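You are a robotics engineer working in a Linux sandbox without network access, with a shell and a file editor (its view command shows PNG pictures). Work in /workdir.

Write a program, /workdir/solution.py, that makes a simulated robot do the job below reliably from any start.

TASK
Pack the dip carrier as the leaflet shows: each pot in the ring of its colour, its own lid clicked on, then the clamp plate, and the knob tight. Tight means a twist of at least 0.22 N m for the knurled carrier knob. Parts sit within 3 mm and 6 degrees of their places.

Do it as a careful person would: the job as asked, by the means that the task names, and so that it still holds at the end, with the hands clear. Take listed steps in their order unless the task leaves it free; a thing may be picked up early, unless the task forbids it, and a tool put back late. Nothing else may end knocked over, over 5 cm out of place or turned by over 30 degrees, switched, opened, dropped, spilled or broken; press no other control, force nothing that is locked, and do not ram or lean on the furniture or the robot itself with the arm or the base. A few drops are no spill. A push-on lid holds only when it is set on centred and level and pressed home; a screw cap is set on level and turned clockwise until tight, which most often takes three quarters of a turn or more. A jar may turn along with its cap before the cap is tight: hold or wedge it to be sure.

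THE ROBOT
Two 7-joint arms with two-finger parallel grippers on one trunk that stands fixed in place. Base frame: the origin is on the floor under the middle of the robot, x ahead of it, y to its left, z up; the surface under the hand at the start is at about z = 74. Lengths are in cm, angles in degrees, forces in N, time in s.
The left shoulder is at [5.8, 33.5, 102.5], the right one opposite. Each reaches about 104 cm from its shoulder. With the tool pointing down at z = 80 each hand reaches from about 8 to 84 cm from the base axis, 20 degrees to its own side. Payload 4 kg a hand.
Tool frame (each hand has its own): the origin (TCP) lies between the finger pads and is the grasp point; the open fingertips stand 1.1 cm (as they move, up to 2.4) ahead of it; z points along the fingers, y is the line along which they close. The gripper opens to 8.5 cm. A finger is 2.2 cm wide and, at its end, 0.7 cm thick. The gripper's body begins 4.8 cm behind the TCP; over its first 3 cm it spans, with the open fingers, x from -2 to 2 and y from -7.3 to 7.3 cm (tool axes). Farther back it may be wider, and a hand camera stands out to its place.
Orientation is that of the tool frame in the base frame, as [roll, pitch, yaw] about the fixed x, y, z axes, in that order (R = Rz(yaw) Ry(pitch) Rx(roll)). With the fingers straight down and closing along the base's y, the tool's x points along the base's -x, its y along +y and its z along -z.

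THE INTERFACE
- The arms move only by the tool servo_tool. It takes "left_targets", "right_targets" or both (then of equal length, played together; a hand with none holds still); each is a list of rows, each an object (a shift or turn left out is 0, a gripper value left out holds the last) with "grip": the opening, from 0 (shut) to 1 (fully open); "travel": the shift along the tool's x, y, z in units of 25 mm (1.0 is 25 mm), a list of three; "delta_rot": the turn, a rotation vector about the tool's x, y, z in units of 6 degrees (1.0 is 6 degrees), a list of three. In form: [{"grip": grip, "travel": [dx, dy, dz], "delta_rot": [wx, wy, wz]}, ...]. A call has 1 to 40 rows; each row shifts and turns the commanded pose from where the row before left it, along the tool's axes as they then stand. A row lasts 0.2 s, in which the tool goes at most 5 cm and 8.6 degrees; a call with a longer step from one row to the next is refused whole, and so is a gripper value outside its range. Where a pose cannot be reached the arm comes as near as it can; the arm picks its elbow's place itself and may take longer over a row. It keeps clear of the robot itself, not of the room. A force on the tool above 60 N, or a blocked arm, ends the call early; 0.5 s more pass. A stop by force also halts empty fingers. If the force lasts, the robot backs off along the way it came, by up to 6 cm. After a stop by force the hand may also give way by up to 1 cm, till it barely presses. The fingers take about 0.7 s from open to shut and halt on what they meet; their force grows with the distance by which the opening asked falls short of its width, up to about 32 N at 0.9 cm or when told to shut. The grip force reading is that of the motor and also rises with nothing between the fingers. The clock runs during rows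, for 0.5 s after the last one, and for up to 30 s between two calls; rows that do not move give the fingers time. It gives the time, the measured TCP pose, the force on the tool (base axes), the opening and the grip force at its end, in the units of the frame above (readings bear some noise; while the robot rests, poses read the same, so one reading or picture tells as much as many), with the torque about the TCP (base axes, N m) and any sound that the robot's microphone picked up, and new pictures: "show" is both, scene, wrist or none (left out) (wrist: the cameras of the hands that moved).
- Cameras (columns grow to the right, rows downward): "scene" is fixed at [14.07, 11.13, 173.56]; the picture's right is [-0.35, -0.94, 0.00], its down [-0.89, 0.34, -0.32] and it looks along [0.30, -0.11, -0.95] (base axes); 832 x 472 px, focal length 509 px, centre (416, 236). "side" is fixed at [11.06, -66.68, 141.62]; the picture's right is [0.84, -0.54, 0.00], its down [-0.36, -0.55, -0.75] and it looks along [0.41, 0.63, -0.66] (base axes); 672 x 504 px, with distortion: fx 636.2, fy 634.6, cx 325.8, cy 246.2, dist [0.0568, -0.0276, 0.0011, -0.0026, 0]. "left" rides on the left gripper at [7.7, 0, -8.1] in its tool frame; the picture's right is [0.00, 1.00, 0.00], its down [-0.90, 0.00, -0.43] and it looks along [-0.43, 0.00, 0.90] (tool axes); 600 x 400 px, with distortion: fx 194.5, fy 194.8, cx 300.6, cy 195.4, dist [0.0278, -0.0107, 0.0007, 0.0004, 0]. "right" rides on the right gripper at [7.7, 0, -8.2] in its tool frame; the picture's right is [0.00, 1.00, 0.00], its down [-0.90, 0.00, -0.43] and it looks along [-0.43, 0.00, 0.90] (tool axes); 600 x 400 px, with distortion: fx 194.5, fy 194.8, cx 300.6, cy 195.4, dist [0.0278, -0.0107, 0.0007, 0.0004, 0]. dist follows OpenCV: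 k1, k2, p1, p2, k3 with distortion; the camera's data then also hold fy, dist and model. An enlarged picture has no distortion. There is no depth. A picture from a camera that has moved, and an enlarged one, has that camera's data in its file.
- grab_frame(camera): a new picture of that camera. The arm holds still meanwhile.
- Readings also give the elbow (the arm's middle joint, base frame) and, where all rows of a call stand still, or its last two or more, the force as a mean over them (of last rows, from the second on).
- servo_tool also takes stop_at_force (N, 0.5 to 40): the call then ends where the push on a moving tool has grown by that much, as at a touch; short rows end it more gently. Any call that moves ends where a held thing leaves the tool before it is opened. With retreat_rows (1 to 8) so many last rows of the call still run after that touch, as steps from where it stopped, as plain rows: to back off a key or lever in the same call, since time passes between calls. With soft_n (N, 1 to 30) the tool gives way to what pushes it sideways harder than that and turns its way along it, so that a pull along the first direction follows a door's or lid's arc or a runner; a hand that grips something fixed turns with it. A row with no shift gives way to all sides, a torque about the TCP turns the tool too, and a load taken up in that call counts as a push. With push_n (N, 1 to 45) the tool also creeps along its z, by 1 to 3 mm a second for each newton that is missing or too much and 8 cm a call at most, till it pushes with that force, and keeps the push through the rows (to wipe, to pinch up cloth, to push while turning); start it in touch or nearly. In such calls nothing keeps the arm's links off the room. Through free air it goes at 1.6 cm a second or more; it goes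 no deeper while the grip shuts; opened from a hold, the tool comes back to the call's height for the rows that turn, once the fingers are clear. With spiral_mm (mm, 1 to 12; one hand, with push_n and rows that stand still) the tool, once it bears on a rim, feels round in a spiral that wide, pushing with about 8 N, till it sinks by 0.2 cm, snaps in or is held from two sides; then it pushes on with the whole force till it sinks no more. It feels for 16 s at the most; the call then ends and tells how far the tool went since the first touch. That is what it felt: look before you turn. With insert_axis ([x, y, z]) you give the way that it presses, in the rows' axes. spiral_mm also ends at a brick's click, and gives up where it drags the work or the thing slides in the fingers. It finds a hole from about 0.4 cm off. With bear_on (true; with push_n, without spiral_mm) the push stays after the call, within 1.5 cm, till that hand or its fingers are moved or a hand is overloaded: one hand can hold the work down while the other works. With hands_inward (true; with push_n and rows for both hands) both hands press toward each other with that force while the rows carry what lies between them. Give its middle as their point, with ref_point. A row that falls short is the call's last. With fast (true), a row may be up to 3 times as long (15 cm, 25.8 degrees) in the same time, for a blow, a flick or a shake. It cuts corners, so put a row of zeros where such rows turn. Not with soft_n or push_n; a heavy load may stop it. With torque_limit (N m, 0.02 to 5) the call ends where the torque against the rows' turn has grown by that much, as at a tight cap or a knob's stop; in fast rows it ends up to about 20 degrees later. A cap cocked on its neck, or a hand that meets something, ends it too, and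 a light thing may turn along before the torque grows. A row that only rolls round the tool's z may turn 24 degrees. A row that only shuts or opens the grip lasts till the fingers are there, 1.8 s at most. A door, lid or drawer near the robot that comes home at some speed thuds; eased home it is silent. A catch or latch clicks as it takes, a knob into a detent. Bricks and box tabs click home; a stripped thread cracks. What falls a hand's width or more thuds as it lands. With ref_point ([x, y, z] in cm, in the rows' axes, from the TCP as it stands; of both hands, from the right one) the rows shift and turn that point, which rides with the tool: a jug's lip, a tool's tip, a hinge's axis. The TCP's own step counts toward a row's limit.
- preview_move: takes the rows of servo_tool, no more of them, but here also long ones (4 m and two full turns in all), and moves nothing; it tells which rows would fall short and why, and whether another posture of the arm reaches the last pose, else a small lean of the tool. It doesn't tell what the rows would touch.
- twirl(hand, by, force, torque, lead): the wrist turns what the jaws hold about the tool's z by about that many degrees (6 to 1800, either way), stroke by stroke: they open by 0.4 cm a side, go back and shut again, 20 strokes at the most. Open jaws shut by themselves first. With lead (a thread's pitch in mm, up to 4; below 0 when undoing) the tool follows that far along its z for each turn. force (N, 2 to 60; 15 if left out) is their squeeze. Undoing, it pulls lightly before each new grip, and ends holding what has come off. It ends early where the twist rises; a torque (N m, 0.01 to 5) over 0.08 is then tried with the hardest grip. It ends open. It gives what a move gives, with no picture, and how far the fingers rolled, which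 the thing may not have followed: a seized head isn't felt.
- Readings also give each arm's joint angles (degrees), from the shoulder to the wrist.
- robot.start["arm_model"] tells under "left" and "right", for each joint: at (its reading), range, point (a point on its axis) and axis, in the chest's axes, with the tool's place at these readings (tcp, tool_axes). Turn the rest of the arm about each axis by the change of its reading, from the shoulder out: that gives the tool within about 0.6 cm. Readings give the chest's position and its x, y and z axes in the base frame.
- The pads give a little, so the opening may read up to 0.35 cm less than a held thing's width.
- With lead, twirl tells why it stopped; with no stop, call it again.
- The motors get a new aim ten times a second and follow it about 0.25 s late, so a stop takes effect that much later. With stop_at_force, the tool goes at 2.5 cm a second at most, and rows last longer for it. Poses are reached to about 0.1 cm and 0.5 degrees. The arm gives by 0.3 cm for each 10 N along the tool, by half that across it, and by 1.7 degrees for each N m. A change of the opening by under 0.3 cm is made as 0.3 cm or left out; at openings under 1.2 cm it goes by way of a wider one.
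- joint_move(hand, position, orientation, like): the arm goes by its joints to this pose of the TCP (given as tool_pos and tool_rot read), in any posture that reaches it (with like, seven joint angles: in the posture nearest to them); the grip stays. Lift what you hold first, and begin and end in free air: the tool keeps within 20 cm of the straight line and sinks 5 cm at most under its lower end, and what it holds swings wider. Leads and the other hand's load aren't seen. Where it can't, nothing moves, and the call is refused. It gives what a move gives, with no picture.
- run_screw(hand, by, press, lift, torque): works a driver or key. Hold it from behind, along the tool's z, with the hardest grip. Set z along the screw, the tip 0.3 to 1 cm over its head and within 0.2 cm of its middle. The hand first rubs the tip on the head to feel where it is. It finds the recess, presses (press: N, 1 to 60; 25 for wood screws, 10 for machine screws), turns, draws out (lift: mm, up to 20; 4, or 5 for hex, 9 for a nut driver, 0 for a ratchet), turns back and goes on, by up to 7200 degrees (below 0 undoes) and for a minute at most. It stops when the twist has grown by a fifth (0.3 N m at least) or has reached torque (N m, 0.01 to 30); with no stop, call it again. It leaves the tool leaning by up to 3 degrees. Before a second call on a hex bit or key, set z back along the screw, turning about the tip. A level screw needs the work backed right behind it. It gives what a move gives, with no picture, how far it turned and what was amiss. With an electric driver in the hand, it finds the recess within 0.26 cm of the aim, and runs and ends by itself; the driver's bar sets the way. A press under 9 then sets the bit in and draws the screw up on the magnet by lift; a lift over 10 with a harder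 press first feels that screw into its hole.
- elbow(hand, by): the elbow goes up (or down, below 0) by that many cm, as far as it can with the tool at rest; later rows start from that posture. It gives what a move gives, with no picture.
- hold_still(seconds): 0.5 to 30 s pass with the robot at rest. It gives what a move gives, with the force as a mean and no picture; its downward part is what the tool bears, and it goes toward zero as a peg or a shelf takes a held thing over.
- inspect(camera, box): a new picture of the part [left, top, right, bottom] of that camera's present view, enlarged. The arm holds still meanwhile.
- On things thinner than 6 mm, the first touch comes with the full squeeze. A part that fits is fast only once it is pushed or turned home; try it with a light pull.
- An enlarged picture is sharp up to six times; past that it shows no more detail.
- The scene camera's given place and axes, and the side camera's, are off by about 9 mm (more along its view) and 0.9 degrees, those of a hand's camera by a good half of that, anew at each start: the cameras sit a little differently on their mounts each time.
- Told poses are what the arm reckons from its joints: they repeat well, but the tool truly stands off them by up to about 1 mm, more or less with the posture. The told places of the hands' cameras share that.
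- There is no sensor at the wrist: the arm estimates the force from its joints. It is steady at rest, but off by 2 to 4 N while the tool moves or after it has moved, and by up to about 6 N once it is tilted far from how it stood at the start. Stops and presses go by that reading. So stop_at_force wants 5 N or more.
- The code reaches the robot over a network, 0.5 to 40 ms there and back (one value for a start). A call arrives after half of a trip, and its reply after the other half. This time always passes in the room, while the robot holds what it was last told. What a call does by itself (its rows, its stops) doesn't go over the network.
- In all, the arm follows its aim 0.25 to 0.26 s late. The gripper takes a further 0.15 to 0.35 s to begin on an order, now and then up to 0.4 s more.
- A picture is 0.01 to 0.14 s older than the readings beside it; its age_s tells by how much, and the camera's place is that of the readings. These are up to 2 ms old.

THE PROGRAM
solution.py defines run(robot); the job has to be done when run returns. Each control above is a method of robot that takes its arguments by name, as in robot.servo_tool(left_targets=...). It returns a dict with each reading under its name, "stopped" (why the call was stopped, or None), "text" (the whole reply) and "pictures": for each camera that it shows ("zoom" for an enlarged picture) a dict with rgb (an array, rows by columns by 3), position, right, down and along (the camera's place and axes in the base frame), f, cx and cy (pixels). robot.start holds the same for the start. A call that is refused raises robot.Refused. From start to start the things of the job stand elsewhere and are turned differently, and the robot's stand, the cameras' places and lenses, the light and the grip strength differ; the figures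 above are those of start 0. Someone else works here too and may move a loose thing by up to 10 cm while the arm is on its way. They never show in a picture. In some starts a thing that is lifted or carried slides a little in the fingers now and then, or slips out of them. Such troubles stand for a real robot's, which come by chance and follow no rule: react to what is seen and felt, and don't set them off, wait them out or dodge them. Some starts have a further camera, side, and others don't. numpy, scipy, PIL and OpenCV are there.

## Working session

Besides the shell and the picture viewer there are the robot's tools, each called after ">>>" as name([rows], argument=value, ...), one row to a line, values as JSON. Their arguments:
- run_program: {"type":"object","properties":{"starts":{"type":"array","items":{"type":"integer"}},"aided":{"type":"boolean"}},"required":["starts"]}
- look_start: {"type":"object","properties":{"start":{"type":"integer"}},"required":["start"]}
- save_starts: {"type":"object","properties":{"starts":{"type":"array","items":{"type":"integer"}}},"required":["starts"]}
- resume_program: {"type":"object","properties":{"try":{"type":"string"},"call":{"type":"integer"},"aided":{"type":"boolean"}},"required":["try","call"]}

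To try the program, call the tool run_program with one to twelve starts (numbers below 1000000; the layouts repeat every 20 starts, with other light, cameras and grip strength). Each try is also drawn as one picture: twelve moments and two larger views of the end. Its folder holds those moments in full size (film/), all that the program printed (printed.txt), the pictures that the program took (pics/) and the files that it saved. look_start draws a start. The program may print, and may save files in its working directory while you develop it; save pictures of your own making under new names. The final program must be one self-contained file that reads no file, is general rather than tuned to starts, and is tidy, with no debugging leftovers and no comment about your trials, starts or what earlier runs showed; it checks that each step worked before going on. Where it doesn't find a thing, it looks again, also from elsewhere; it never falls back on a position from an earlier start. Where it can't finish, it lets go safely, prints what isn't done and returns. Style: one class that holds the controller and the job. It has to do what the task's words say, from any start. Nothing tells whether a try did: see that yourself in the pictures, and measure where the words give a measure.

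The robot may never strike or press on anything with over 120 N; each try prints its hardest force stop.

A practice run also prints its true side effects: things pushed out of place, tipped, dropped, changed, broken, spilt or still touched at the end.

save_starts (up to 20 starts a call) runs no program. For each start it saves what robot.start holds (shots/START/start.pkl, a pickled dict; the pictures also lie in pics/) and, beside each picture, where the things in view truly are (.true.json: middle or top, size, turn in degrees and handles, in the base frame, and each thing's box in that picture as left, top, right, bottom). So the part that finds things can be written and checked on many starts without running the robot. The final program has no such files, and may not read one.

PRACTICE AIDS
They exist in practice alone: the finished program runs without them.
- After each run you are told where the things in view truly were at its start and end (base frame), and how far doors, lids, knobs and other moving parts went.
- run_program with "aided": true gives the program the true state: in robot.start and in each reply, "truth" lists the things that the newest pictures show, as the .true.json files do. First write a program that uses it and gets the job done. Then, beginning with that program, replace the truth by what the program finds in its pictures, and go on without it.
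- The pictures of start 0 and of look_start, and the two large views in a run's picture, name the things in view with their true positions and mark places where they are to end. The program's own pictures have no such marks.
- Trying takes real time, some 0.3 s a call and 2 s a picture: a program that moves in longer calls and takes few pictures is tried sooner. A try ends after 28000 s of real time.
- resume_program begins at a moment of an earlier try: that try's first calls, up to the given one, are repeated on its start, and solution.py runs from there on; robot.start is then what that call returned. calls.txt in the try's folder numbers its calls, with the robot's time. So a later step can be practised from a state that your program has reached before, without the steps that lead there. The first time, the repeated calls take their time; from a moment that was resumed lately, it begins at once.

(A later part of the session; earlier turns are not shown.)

>>> run_program(starts=[3,6,14,17,120,121,122,123,124,125,126,137])

```text
start 3: the program ran to its end; ended at 800 s after 437 calls; force stops 0; side effects: none; picture: runs/019_start3/film.png
truly, at the start (base frame, cm): slate dip carrier middle [42.8, 1.0, 78.5], turned -90.0 degrees; red dip pot middle [28.9, -13.3, 76.8], turned 11.0 degrees; yellow dip pot middle [42.7, 15.4, 76.8], turned 85.0 degrees; green dip pot middle [31.8, 19.0, 76.8], turned 90.0 degrees; blue dip pot middle [32.8, -35.1, 76.8], turned 125.0 degrees; white dip pot middle [31.8, 26.1, 76.8], turned -61.0 degrees; clamp plate middle [51.6, -18.5, 75.6], turned 90.0 degrees; red dip lid middle [52.3, 18.3, 75.3], turned 57.0 degrees; yellow dip lid middle [40.0, -17.0, 75.3], turned 90.0 degrees; green dip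 lid middle [49.8, 28.0, 75.3], turned 90.0 degrees; blue dip lid middle [40.8, 28.0, 75.3], turned 90.0 degrees; white dip lid middle [24.0, -21.4, 74.5], turned -176.0 degrees; knurled carrier knob middle [53.1, -27.4, 76.0], turned 175.0 degrees; dip pot board middle [42.8, 26.0, 74.4], turned -90.0 degrees; dip lid board middle [42.8, -24.0, 74.4], turned -90.0 degrees; dip carrier leaflet middle [71.3, -2.8, 87.3], turned -85.0 degrees
truly, at the end (base frame, cm): slate dip carrier middle [42.8, 1.2, 78.5], turned -91.0 degrees; red dip pot middle [36.0, 1.3, 77.6], turned 54.0 degrees; yellow dip pot middle [40.6, -5.1, 77.6], turned 62.0 degrees; green dip pot middle [48.3, -2.9, 77.6], turned 119.0 degrees; blue dip pot middle [48.4, 5.1, 77.6], turned -179.0 degrees; white dip pot middle [40.8, 7.8, 77.6], turned -76.0 degrees; clamp plate middle [42.8, 1.3, 80.7], turned 120.0 degrees; red dip lid middle [36.0, 1.3, 79.3], turned -3.0 degrees; yellow dip lid middle [40.6, -5.1, 79.3], turned 102.0 degrees; green dip lid middle [48.3, -2.9, 79.4], turned 49.0 degrees; blue dip lid middle [48.4, 5.1, 79.3], turned 65.0 degrees; white dip lid middle [40.8, 7.8, 79.3], turned 169.0 degrees; knurled carrier knob middle [42.8, 1.2, 82.8], turned 98.0 degrees; dip pot board middle [42.8, 26.0, 74.4], turned -90.0 degrees; dip lid board middle [42.8, -24.0, 74.4], turned -90.0 degrees; tea towel middle [71.7, 51.9, 76.2], its own corners [[73.0, 65.5, 74.1], [65.9, 51.3, 74.1], [79.4, 40.5, 74.1], [73.9, 48.9, 79.4]], 19% lying open
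the carrier is packed
twists 5 S3 S32 S27 S67 S17 S72 S53 S57 S37 S27 pops 5 5 calls 437 pics 68 sim 799.6 real 1342

start 6: the program ran to its end; ended at 942 s after 540 calls; force stops 0; side effects: none; picture: runs/019_start6/film.png
truly, at the start (base frame, cm): slate dip carrier middle [45.9, -3.6, 78.5], turned -92.0 degrees; red dip pot middle [31.7, -20.0, 76.5], turned -78.0 degrees; yellow dip pot middle [45.6, 15.5, 76.8], turned 93.0 degrees; green dip pot middle [36.6, 15.1, 76.8], turned 93.0 degrees; blue dip pot middle [51.3, -33.0, 76.8], turned -178.0 degrees; white dip pot middle [36.2, 24.1, 76.8], turned 93.0 degrees; clamp plate middle [56.6, -23.5, 75.6], turned 90.0 degrees; red dip lid middle [54.6, 15.9, 75.3], turned 93.0 degrees; yellow dip lid middle [61.5, -34.3, 75.3], turned -89.0 degrees; green dip lid middle [54.2, 24.9, 75.3], turned 93.0 degrees; blue dip lid middle [43.2, 23.6, 75.3], turned -160.0 degrees; white dip lid middle [43.6, -34.7, 75.3], turned -86.0 degrees; knurled carrier knob middle [56.8, -40.4, 76.0], turned -1.0 degrees; dip pot board middle [47.3, 22.6, 74.4], turned -87.0 degrees; dip lid board middle [47.8, -29.0, 74.4], turned -90.0 degrees; dip carrier leaflet middle [76.8, 1.4, 87.3], turned -85.0 degrees
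truly, at the end (base frame, cm): slate dip carrier middle [45.9, -3.6, 78.5], turned -92.0 degrees; red dip pot middle [39.1, -3.5, 77.6], turned 93.0 degrees; yellow dip pot middle [43.7, -10.0, 77.6], turned 68.0 degrees; green dip pot middle [51.3, -7.8, 77.6], turned 165.0 degrees; blue dip pot middle [51.5, 0.1, 77.6], turned -125.0 degrees; white dip pot middle [44.1, 2.9, 77.6], turned 91.0 degrees; clamp plate middle [46.0, -3.6, 80.7], turned 116.0 degrees; red dip lid middle [39.1, -3.5, 79.3], turned 34.0 degrees; yellow dip lid middle [43.7, -10.0, 79.4], turned -50.0 degrees; green dip lid middle [51.3, -7.8, 79.3], turned 60.0 degrees; blue dip lid middle [51.5, 0.1, 79.3], turned 172.0 degrees; white dip lid middle [44.1, 2.9, 79.4], turned -44.0 degrees; knurled carrier knob middle [45.9, -3.6, 82.8], turned -47.0 degrees; dip lid board middle [47.8, -29.0, 74.4], turned -90.0 degrees; dip pot board middle [47.3, 22.6, 74.4], turned -87.0 degrees
green pot: it slipped out of the fingers
green pot: it didn't go into its place
the carrier is packed
twists 18 S24 S28 S9 S28 S9 S43 S22 pops 4 4 calls 540 pics 86 sim 942.3 real 1563

start 14: the program ran to its end; ended at 1118 s after 620 calls; force stops 0; side effects: none; picture: runs/019_start14/film.png
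truly, at the start (base frame, cm): slate dip carrier middle [54.2, 5.6, 78.5], turned -89.0 degrees; red dip pot middle [69.0, -24.3, 76.5], turned 163.0 degrees; yellow dip pot middle [50.7, 24.4, 76.8], turned 128.0 degrees; green dip pot middle [43.7, 23.1, 76.8], turned 88.0 degrees; blue dip pot middle [51.8, -28.1, 76.8], turned -14.0 degrees; white dip pot middle [41.2, 30.0, 76.8], turned 159.0 degrees; clamp plate middle [61.6, -13.5, 75.6], turned 90.0 degrees; red dip lid middle [59.1, 23.7, 75.3], turned 90.0 degrees; yellow dip lid middle [50.0, -12.0, 75.3], turned 90.0 degrees; green dip lid middle [59.2, 32.7, 75.3], turned 90.0 degrees; blue dip lid middle [50.2, 32.8, 75.3], turned 90.0 degrees; white dip lid middle [43.3, -29.0, 75.3], turned -105.0 degrees; knurled carrier knob middle [64.0, -32.7, 75.5], turned 16.0 degrees; dip pot board middle [52.2, 30.8, 74.4], turned -90.0 degrees; dip lid board middle [52.8, -19.0, 74.4], turned -90.0 degrees; dip carrier leaflet middle [83.8, 9.4, 87.3], turned -80.0 degrees
truly, at the end (base frame, cm): slate dip carrier middle [57.1, 6.5, 78.5], turned -89.0 degrees; red dip pot middle [69.0, -24.3, 76.5], turned 163.0 degrees; yellow dip pot middle [50.7, 24.4, 76.8], turned 128.0 degrees; green dip pot middle [43.7, 23.1, 76.8], turned 88.0 degrees; blue dip pot middle [51.8, -28.1, 76.8], turned -14.0 degrees; white dip pot middle [48.0, 28.8, 77.1], turned 152.0 degrees; clamp plate middle [61.6, -13.5, 75.6], turned 90.0 degrees; red dip lid middle [59.1, 23.7, 75.3], turned 90.0 degrees; yellow dip lid middle [50.0, -12.0, 75.3], turned 90.0 degrees; green dip lid middle [59.2, 32.7, 75.3], turned 90.0 degrees; blue dip lid middle [50.3, 33.0, 75.3], turned 90.0 degrees; white dip lid middle [43.3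, -29.0, 75.3], turned -105.0 degrees; knurled carrier knob middle [64.0, -32.7, 75.5], turned 16.0 degrees; dip pot board middle [52.2, 30.8, 74.4], turned -90.0 degrees; dip lid board middle [52.8, -19.0, 74.4], turned -90.0 degrees
white pot: it slipped out of the fingers
white pot: it wasn't found
white pot: it wasn't found
white pot: it wasn't found
white pot: it wasn't found
white pot: it wasn't found
not done: white pot, blue pot, green pot, yellow pot, red pot, white lid, blue lid, green lid, yellow lid, red lid, plate, knob
twists pops 0 0 calls 620 pics 250 sim 1118.2 real 1739

start 17: the program ran to its end; ended at 730 s after 389 calls; force stops 0; side effects: none; picture: runs/019_start17/film.png
truly, at the start (base frame, cm): slate dip carrier middle [47.8, -4.0, 78.5], turned -90.0 degrees; red dip pot middle [31.7, -23.4, 76.5], turned -27.0 degrees; yellow dip pot middle [44.4, 14.1, 76.8], turned -125.0 degrees; green dip pot middle [36.2, 13.9, 76.8], turned 89.0 degrees; blue dip pot middle [48.5, -34.8, 76.8], turned 36.0 degrees; white dip pot middle [36.3, 22.9, 76.8], turned 89.0 degrees; clamp plate middle [56.8, -24.5, 75.6], turned 88.0 degrees; red dip lid middle [54.2, 13.6, 75.3], turned 89.0 degrees; yellow dip lid middle [45.2, -22.6, 75.3], turned 88.0 degrees; green dip lid middle [54.3, 22.6, 75.3], turned 89.0 degrees; blue dip lid middle [46.4, 24.3, 75.3], turned 58.0 degrees; white dip lid middle [52.2, -42.6, 75.3], turned -5.0 degrees; knurled carrier knob middle [38.6, -39.5, 76.0], turned -73.0 degrees; dip pot board middle [47.3, 20.7, 74.4], turned -91.0 degrees; dip lid board middle [47.8, -29.7, 74.4], turned -92.0 degrees
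truly, at the end (base frame, cm): slate dip carrier middle [47.8, -4.0, 78.5], turned -90.0 degrees; red dip pot middle [41.0, -4.1, 77.6], turned 142.0 degrees; yellow dip pot middle [45.7, -10.4, 77.6], turned -146.0 degrees; green dip pot middle [53.4, -8.0, 77.6], turned 129.0 degrees; blue dip pot middle [53.4, 0.0, 77.6], turned 91.0 degrees; white dip pot middle [45.7, 2.6, 77.6], turned 76.0 degrees; clamp plate middle [47.7, -3.9, 80.7], turned 112.0 degrees; red dip lid middle [41.0, -4.1, 79.4], turned 34.0 degrees; yellow dip lid middle [45.7, -10.4, 79.4], turned 42.0 degrees; green dip lid middle [53.4, -8.0, 79.4], turned 103.0 degrees; blue dip lid middle [53.4, 0.0, 79.3], turned 60.0 degrees; white dip lid middle [45.8, 2.6, 79.3], turned 47.0 degrees; knurled carrier knob middle [47.8, -4.0, 82.8], turned -28.0 degrees; dip lid board middle [47.8, -29.7, 74.4], turned -92.0 degrees; dip pot board middle [47.3, 20.7, 74.4], turned -91.0 degrees
the carrier is packed
twists -2 S27 S43 S28 S20 pops 3 3 calls 389 pics 66 sim 730.1 real 1230

start 120: the program ran to its end; ended at 760 s after 423 calls; force stops 0; side effects: none; picture: runs/019_start120/film.png
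truly, at the start (base frame, cm): slate dip carrier middle [43.4, 0.9, 78.5], turned 1.0 degrees; red dip pot middle [33.2, -17.3, 76.8], turned 67.0 degrees; yellow dip pot middle [45.4, 21.1, 76.8], turned 92.0 degrees; green dip pot middle [38.3, 18.6, 76.8], turned 64.0 degrees; blue dip pot middle [44.6, -33.4, 76.8], turned -136.0 degrees; white dip pot middle [36.1, 29.8, 76.8], turned 92.0 degrees; clamp plate middle [56.6, -18.5, 75.6], turned 90.0 degrees; red dip lid middle [54.4, 21.5, 75.3], turned 92.0 degrees; yellow dip lid middle [42.5, -18.6, 75.3], turned -17.0 degrees; green dip lid middle [54.1, 30.5, 75.3], turned 92.0 degrees; blue dip lid middle [45.1, 30.1, 75.3], turned 92.0 degrees; white dip lid middle [54.0, -33.8, 75.3], turned 31.0 degrees; knurled carrier knob middle [33.6, -31.5, 76.0], turned 54.0 degrees; dip pot board middle [47.2, 28.2, 74.4], turned -88.0 degrees; dip lid board middle [47.8, -24.0, 74.4], turned -90.0 degrees; dip carrier leaflet middle [77.8, -7.0, 87.3], turned -85.0 degrees
truly, at the end (base frame, cm): slate dip carrier middle [43.5, 0.7, 78.5], turned -1.0 degrees; red dip pot middle [43.4, -6.1, 77.6], turned 23.0 degrees; yellow dip pot middle [49.9, -1.4, 77.6], turned 129.0 degrees; green dip pot middle [47.7, 6.1, 77.6], turned 54.0 degrees; blue dip pot middle [39.7, 6.2, 77.6], turned -112.0 degrees; white dip pot middle [37.0, -1.2, 77.6], turned 49.0 degrees; clamp plate middle [43.5, 0.7, 80.7], turned 114.0 degrees; red dip lid middle [43.4, -6.1, 79.3], turned 46.0 degrees; yellow dip lid middle [49.9, -1.4, 79.4], turned 13.0 degrees; green dip lid middle [47.6, 6.1, 79.3], turned 61.0 degrees; blue dip lid middle [39.7, 6.2, 79.3], turned 86.0 degrees; white dip lid middle [37.0, -1.2, 79.3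], turned 63.0 degrees; knurled carrier knob middle [43.5, 0.7, 82.8], turned -6.0 degrees; dip pot board middle [47.2, 28.2, 74.4], turned -88.0 degrees; dip lid board middle [47.8, -24.0, 74.4], turned -90.0 degrees
the carrier is packed
twists -5 S20 S14 25 S11 S25 S8 S45 S18 S25 S21 pops 5 5 calls 423 pics 66 sim 760.4 real 1328

start 121: the program ran to its end; ended at 786 s after 425 calls; force stops 0; side effects: none; picture: runs/019_start121/film.png
truly, at the start (base frame, cm): slate dip carrier middle [52.6, 1.1, 78.5], turned -91.0 degrees; red dip pot middle [37.0, -14.6, 76.6], turned -132.0 degrees; yellow dip pot middle [52.9, 19.0, 76.8], turned 86.0 degrees; green dip pot middle [41.8, 19.0, 76.8], turned 90.0 degrees; blue dip pot middle [60.8, -36.2, 76.8], turned 48.0 degrees; white dip pot middle [43.4, 28.2, 76.8], turned -46.0 degrees; clamp plate middle [61.6, -18.5, 75.6], turned 90.0 degrees; red dip lid middle [59.8, 19.0, 75.3], turned 90.0 degrees; yellow dip lid middle [50.0, -17.0, 75.3], turned 90.0 degrees; green dip lid middle [59.7, 31.7, 75.3], turned 8.0 degrees; blue dip lid middle [50.8, 28.0, 75.3], turned 90.0 degrees; white dip lid middle [39.1, -28.6, 75.3], turned 168.0 degrees; knurled carrier knob middle [47.3, -34.7, 76.0], turned 67.0 degrees; dip pot board middle [52.8, 26.0, 74.4], turned -90.0 degrees; dip lid board middle [52.8, -24.0, 74.4], turned -90.0 degrees; dip carrier leaflet middle [84.4, 2.2, 87.3], turned -79.0 degrees
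truly, at the end (base frame, cm): slate dip carrier middle [52.6, 1.1, 78.5], turned -92.0 degrees; red dip pot middle [45.9, 1.2, 77.6], turned -130.0 degrees; yellow dip pot middle [50.4, -5.2, 77.6], turned 80.0 degrees; green dip pot middle [58.0, -3.1, 77.6], turned 113.0 degrees; blue dip pot middle [58.3, 4.8, 77.6], turned 100.0 degrees; white dip pot middle [50.8, 7.6, 77.6], turned -56.0 degrees; clamp plate middle [52.7, 1.1, 80.7], turned 111.0 degrees; red dip lid middle [45.9, 1.2, 79.3], turned 25.0 degrees; yellow dip lid middle [50.4, -5.2, 79.3], turned 108.0 degrees; green dip lid middle [58.0, -3.1, 79.4], turned 4.0 degrees; blue dip lid middle [58.3, 4.8, 79.3], turned 56.0 degrees; white dip lid middle [50.8, 7.6, 79.4], turned -152.0 degrees; knurled carrier knob middle [52.6, 1.1, 82.8], turned 15.0 degrees; dip pot board middle [52.8, 26.0, 74.4], turned -90.0 degrees; dip lid board middle [52.8, -24.0, 74.4], turned -90.0 degrees
the carrier is packed
twists 0 3 S3 S27 S29 S30 S14 S28 S39 S34 S29 S28 pops 8 8 calls 425 pics 66 sim 785.8 real 1372

start 122: the program ran to its end; ended at 780 s after 426 calls; force stops 0; side effects: none; picture: runs/019_start122/film.png
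truly, at the start (base frame, cm): slate dip carrier middle [51.7, 1.4, 78.5], turned -91.0 degrees; red dip pot middle [38.9, -18.3, 76.8], turned -91.0 degrees; yellow dip pot middle [48.9, 16.7, 76.8], turned -104.0 degrees; green dip pot middle [41.8, 19.0, 76.8], turned 90.0 degrees; blue dip pot middle [48.4, -25.0, 76.8], turned -89.0 degrees; white dip pot middle [42.2, 31.5, 76.8], turned -133.0 degrees; clamp plate middle [61.6, -18.3, 75.6], turned 92.0 degrees; red dip lid middle [62.2, 17.1, 75.3], turned -73.0 degrees; yellow dip lid middle [49.9, -17.2, 75.3], turned 92.0 degrees; green dip lid middle [59.8, 30.1, 75.3], turned 69.0 degrees; blue dip lid middle [51.0, 31.4, 75.3], turned -158.0 degrees; white dip lid middle [49.6, -35.0, 75.3], turned -16.0 degrees; knurled carrier knob middle [35.0, -28.7, 75.2], turned 167.0 degrees; dip lid board middle [53.0, -24.1, 74.4], turned -88.0 degrees; dip pot board middle [52.8, 26.0, 74.4], turned -90.0 degrees
truly, at the end (base frame, cm): slate dip carrier middle [51.7, 1.4, 78.5], turned -91.0 degrees; red dip pot middle [44.9, 1.6, 77.6], turned -43.0 degrees; yellow dip pot middle [49.5, -5.0, 77.6], turned -131.0 degrees; green dip pot middle [57.1, -2.8, 77.6], turned 56.0 degrees; blue dip pot middle [57.3, 5.2, 77.6], turned -51.0 degrees; white dip pot middle [49.8, 8.0, 77.6], turned -160.0 degrees; clamp plate middle [51.7, 1.4, 80.7], turned 118.0 degrees; red dip lid middle [44.9, 1.6, 79.3], turned -138.0 degrees; yellow dip lid middle [49.5, -5.0, 79.3], turned 111.0 degrees; green dip lid middle [57.1, -2.8, 79.3], turned 66.0 degrees; blue dip lid middle [57.3, 5.2, 79.3], turned -178.0 degrees; white dip lid middle [49.8, 7.9, 79.3], turned 23.0 degrees; knurled carrier knob middle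 [51.7, 1.4, 82.8], turned 92.0 degrees; dip pot board middle [52.8, 26.0, 74.4], turned -90.0 degrees; dip lid board middle [53.0, -24.1, 74.4], turned -88.0 degrees
the carrier is packed
twists -1 9 S25 S17 S30 S34 S51 S38 S36 S-1 pops 3 3 calls 426 pics 66 sim 780.0 real 1304

start 123: the program ran to its end; ended at 778 s after 419 calls; force stops 0; side effects: none; picture: runs/019_start123/film.png
truly, at the start (base frame, cm): slate dip carrier middle [42.8, 1.0, 78.5], turned -90.0 degrees; red dip pot middle [28.9, -13.3, 76.8], turned 11.0 degrees; yellow dip pot middle [42.7, 15.4, 76.8], turned 85.0 degrees; green dip pot middle [31.8, 19.0, 76.8], turned 90.0 degrees; blue dip pot middle [32.8, -35.1, 76.8], turned 125.0 degrees; white dip pot middle [31.8, 26.1, 76.8], turned -61.0 degrees; clamp plate middle [51.6, -18.5, 75.6], turned 90.0 degrees; red dip lid middle [52.3, 18.3, 75.3], turned 57.0 degrees; yellow dip lid middle [40.0, -17.0, 75.3], turned 90.0 degrees; green dip lid middle [49.8, 28.0, 75.3], turned 90.0 degrees; blue dip lid middle [40.8, 28.0, 75.3], turned 90.0 degrees; white dip lid middle [24.0, -21.4, 74.5], turned -176.0 degrees; knurled carrier knob middle [53.1, -27.4, 76.0], turned 175.0 degrees; dip pot board middle [42.8, 26.0, 74.4], turned -90.0 degrees; dip lid board middle [42.8, -24.0, 74.4], turned -90.0 degrees; dip carrier leaflet middle [71.3, -2.8, 87.3], turned -85.0 degrees
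truly, at the end (base frame, cm): slate dip carrier middle [42.8, 1.0, 78.5], turned -90.0 degrees; red dip pot middle [36.1, 1.0, 77.6], turned 42.0 degrees; yellow dip pot middle [40.8, -5.4, 77.6], turned 63.0 degrees; green dip pot middle [48.4, -3.0, 77.6], turned 121.0 degrees; blue dip pot middle [48.3, 4.9, 77.6], turned -178.0 degrees; white dip pot middle [40.8, 7.6, 77.6], turned -76.0 degrees; clamp plate middle [42.9, 1.0, 80.7], turned 121.0 degrees; red dip lid middle [36.1, 1.0, 79.3], turned -3.0 degrees; yellow dip lid middle [40.8, -5.4, 79.3], turned 151.0 degrees; green dip lid middle [48.4, -3.0, 79.4], turned 98.0 degrees; blue dip lid middle [48.3, 4.9, 79.3], turned 59.0 degrees; white dip lid middle [40.8, 7.5, 79.3], turned 169.0 degrees; knurled carrier knob middle [42.8, 1.0, 82.8], turned 119.0 degrees; dip pot board middle [42.8, 26.0, 74.4], turned -90.0 degrees; dip lid board middle [42.8, -24.0, 74.4], turned -90.0 degrees; tea towel middle [71.7, 51.9, 76.2], its own corners [[73.0, 65.5, 74.1], [65.9, 51.3, 74.1], [79.4, 40.5, 74.1], [73.9, 48.9, 79.4]], 19% lying open
the carrier is packed
twists 0 S12 30 S23 S44 S42 S28 pops 3 3 calls 419 pics 68 sim 777.6 real 1238

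start 124: the program ran to its end; ended at 759 s after 407 calls; force stops 0; side effects: none; picture: runs/019_start124/film.png
truly, at the start (base frame, cm): slate dip carrier middle [52.8, 1.0, 78.5], turned -90.0 degrees; red dip pot middle [44.2, -17.9, 76.8], turned -94.0 degrees; yellow dip pot middle [50.9, 16.1, 76.8], turned -150.0 degrees; green dip pot middle [43.2, 21.1, 76.8], turned -57.0 degrees; blue dip pot middle [44.0, -30.8, 76.8], turned 11.0 degrees; white dip pot middle [41.1, 28.2, 76.8], turned 88.0 degrees; clamp plate middle [62.4, -18.2, 75.6], turned 90.0 degrees; red dip lid middle [58.9, 18.7, 75.3], turned 88.0 degrees; yellow dip lid middle [50.8, -16.6, 75.3], turned 90.0 degrees; green dip lid middle [59.1, 27.7, 75.3], turned 88.0 degrees; blue dip lid middle [50.0, 30.8, 75.3], turned 166.0 degrees; white dip lid middle [55.5, -35.9, 75.3], turned 73.0 degrees; knurled carrier knob middle [34.2, -25.3, 75.2], turned 156.0 degrees; dip lid board middle [53.5, -23.7, 74.4], turned -90.0 degrees; dip pot board middle [52.1, 25.9, 74.4], turned -92.0 degrees; dip carrier leaflet middle [81.3, 2.5, 87.3], turned -89.0 degrees
truly, at the end (base frame, cm): slate dip carrier middle [50.0, 2.1, 78.5], turned -92.0 degrees; red dip pot middle [43.3, 2.2, 77.6], turned -66.0 degrees; yellow dip pot middle [47.8, -4.2, 77.6], turned -171.0 degrees; green dip pot middle [55.5, -2.1, 77.6], turned -38.0 degrees; blue dip pot middle [55.7, 6.0, 77.6], turned 57.0 degrees; white dip pot middle [48.2, 8.7, 77.6], turned 66.0 degrees; clamp plate middle [50.0, 2.2, 80.7], turned 116.0 degrees; red dip lid middle [43.3, 2.2, 79.3], turned 95.0 degrees; yellow dip lid middle [47.8, -4.2, 79.4], turned 152.0 degrees; green dip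 lid middle [55.4, -2.0, 79.3], turned 94.0 degrees; blue dip lid middle [55.6, 6.0, 79.3], turned 128.0 degrees; white dip lid middle [48.2, 8.7, 79.4], turned 116.0 degrees; knurled carrier knob middle [50.0, 2.1, 82.8], turned 88.0 degrees; dip pot board middle [52.1, 25.9, 74.4], turned -92.0 degrees; dip lid board middle [53.5, -23.7, 74.4], turned -90.0 degrees
white pot: the carrier's post wasn't felt
the carrier is packed
twists 7 S-13 S38 S68 S32 pops 0 0 calls 407 pics 71 sim 758.9 real 1225

start 125: the program ran to its end; ended at 790 s after 420 calls; force stops 0; side effects: tea towel was pushed out of place; picture: runs/019_start125/film.png
truly, at the start (base frame, cm): slate dip carrier middle [45.5, 1.0, 78.5], turned -89.0 degrees; red dip pot middle [28.8, -16.4, 76.8], turned -144.0 degrees; yellow dip pot middle [42.1, 18.5, 76.8], turned -90.0 degrees; green dip pot middle [32.1, 22.7, 76.8], turned 166.0 degrees; blue dip pot middle [37.9, -33.0, 76.8], turned 4.0 degrees; white dip pot middle [30.8, 32.0, 76.8], turned -106.0 degrees; clamp plate middle [51.9, -18.3, 75.6], turned 90.0 degrees; red dip lid middle [49.8, 20.0, 75.3], turned 91.0 degrees; yellow dip lid middle [38.4, -14.0, 75.3], turned 1.0 degrees; green dip lid middle [50.3, 32.0, 75.3], turned 28.0 degrees; blue dip lid middle [40.8, 28.0, 75.3], turned -168.0 degrees; white dip lid middle [52.9, -41.9, 74.5], turned 69.0 degrees; knurled carrier knob middle [53.1, -29.4, 76.0], turned 175.0 degrees; dip pot board middle [42.6, 26.8, 74.4], turned -89.0 degrees; dip lid board middle [43.1, -23.8, 74.4], turned -90.0 degrees; dip carrier leaflet middle [73.6, 1.0, 87.3], turned -84.0 degrees
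truly, at the end (base frame, cm): slate dip carrier middle [37.0, 2.5, 78.5], turned -94.0 degrees; red dip pot middle [30.3, 2.8, 77.6], turned -106.0 degrees; yellow dip pot middle [34.6, -3.8, 77.6], turned -120.0 degrees; green dip pot middle [42.3, -2.0, 77.6], turned -174.0 degrees; blue dip pot middle [42.8, 6.0, 77.6], turned 56.0 degrees; white dip pot middle [35.5, 9.1, 77.6], turned -136.0 degrees; clamp plate middle [37.0, 2.4, 80.7], turned 121.0 degrees; red dip lid middle [30.3, 2.8, 79.4], turned 27.0 degrees; yellow dip lid middle [34.6, -3.8, 79.3], turned 5.0 degrees; green dip lid middle [42.3, -2.0, 79.4], turned 21.0 degrees; blue dip lid middle [42.7, 6.0, 79.3], turned 152.0 degrees; white dip lid middle [35.5, 9.1, 79.3], turned 134.0 degrees; knurled carrier knob middle [37.0, 2.5, 82.8], turned 132.0 degrees; dip pot board middle [42.6, 26.8, 74.4], turned -89.0 degrees; dip lid board middle [43.1, -23.8, 74.4], turned -90.0 degrees; dip carrier leaflet middle [71.7, 30.9, 87.3], turned -85.0 degrees
the carrier is packed
twists 3 S41 S28 S19 S10 S33 S16 S25 S28 pops 3 3 calls 420 pics 71 sim 790.2 real 1303

start 126: the program ran to its end; ended at 806 s after 438 calls; force stops 0; side effects: none; picture: runs/019_start126/film.png
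truly, at the start (base frame, cm): slate dip carrier middle [45.9, -3.6, 78.5], turned -92.0 degrees; red dip pot middle [31.7, -20.0, 76.5], turned -78.0 degrees; yellow dip pot middle [45.6, 15.5, 76.8], turned 93.0 degrees; green dip pot middle [36.6, 15.1, 76.8], turned 93.0 degrees; blue dip pot middle [51.3, -33.0, 76.8], turned -178.0 degrees; white dip pot middle [36.2, 24.1, 76.8], turned 93.0 degrees; clamp plate middle [56.6, -23.5, 75.6], turned 90.0 degrees; red dip lid middle [54.6, 15.9, 75.3], turned 93.0 degrees; yellow dip lid middle [61.5, -34.3, 75.3], turned -89.0 degrees; green dip lid middle [54.2, 24.9, 75.3], turned 93.0 degrees; blue dip lid middle [43.2, 23.6, 75.3], turned -160.0 degrees; white dip lid middle [43.6, -34.7, 75.3], turned -86.0 degrees; knurled carrier knob middle [56.8, -40.4, 76.0], turned -1.0 degrees; dip lid board middle [47.8, -29.0, 74.4], turned -90.0 degrees; dip pot board middle [47.3, 22.6, 74.4], turned -87.0 degrees; dip carrier leaflet middle [76.8, 1.4, 87.3], turned -85.0 degrees
truly, at the end (base frame, cm): slate dip carrier middle [54.7, -4.9, 78.5], turned -93.0 degrees; red dip pot middle [48.0, -4.5, 77.6], turned 86.0 degrees; yellow dip pot middle [52.4, -11.2, 77.6], turned 72.0 degrees; green dip pot middle [60.1, -9.2, 77.6], turned 127.0 degrees; blue dip pot middle [60.5, -1.3, 77.6], turned -130.0 degrees; white dip pot middle [53.1, 1.8, 77.6], turned 94.0 degrees; clamp plate middle [54.8, -4.9, 80.7], turned 109.0 degrees; red dip lid middle [48.0, -4.5, 79.3], turned 100.0 degrees; yellow dip lid middle [52.4, -11.1, 79.4], turned -51.0 degrees; green dip lid middle [60.1, -9.2, 79.3], turned 52.0 degrees; blue dip lid middle [60.5, -1.3, 79.3], turned 170.0 degrees; white dip lid middle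 [53.1, 1.8, 79.3], turned -49.0 degrees; knurled carrier knob middle [54.7, -4.9, 82.8], turned -62.0 degrees; dip lid board middle [47.8, -29.0, 74.4], turned -90.0 degrees; dip pot board middle [47.3, 22.6, 74.4], turned -87.0 degrees
white pot: the carrier's post wasn't felt
the carrier is packed
twists S-5 2 2 17 S52 S33 S40 S30 S16 S26 pops 1 1 calls 438 pics 71 sim 806.4 real 1360

start 137: the program ran to its end; ended at 827 s after 444 calls; force stops 0; side effects: none; picture: runs/019_start137/film.png
truly, at the start (base frame, cm): slate dip carrier middle [47.8, -4.0, 78.5], turned -90.0 degrees; red dip pot middle [31.7, -23.4, 76.5], turned -27.0 degrees; yellow dip pot middle [44.4, 14.1, 76.8], turned -125.0 degrees; green dip pot middle [36.2, 13.9, 76.8], turned 89.0 degrees; blue dip pot middle [48.5, -34.8, 76.8], turned 36.0 degrees; white dip pot middle [36.3, 22.9, 76.8], turned 89.0 degrees; clamp plate middle [56.8, -24.5, 75.6], turned 88.0 degrees; red dip lid middle [54.2, 13.6, 75.3], turned 89.0 degrees; yellow dip lid middle [45.2, -22.6, 75.3], turned 88.0 degrees; green dip lid middle [54.3, 22.6, 75.3], turned 89.0 degrees; blue dip lid middle [46.4, 24.3, 75.3], turned 58.0 degrees; white dip lid middle [52.2, -42.6, 75.3], turned -5.0 degrees; knurled carrier knob middle [38.6, -39.5, 76.0], turned -73.0 degrees; dip lid board middle [47.8, -29.7, 74.4], turned -92.0 degrees; dip pot board middle [47.3, 20.7, 74.4], turned -91.0 degrees; dip carrier leaflet middle [78.0, -8.1, 87.3], turned -96.0 degrees
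truly, at the end (base frame, cm): slate dip carrier middle [47.9, -4.0, 78.5], turned -90.0 degrees; red dip pot middle [41.1, -4.1, 77.6], turned 147.0 degrees; yellow dip pot middle [45.8, -10.4, 77.6], turned -145.0 degrees; green dip pot middle [53.4, -8.0, 77.6], turned 128.0 degrees; blue dip pot middle [53.4, -0.1, 77.6], turned 92.0 degrees; white dip pot middle [45.7, 2.5, 77.6], turned 76.0 degrees; clamp plate middle [47.9, -4.0, 80.7], turned 163.0 degrees; red dip lid middle [41.2, -4.1, 79.3], turned 34.0 degrees; yellow dip lid middle [45.8, -10.4, 79.4], turned 109.0 degrees; green dip lid middle [53.4, -8.0, 79.3], turned 103.0 degrees; blue dip lid middle [53.4, -0.1, 79.4], turned 60.0 degrees; white dip lid middle [45.7, 2.5, 79.3], turned 44.0 degrees; knurled carrier knob middle [47.9, -4.0, 82.8], turned -116.0 degrees; dip lid board middle [47.8, -29.7, 74.4], turned -92.0 degrees; dip pot board middle [47.3, 20.7, 74.4], turned -91.0 degrees
plate: it slipped out of the fingers
the carrier is packed
twists 1 -1 S28 S24 S39 S39 pops 3 3 calls 444 pics 78 sim 827.0 real 1375
```

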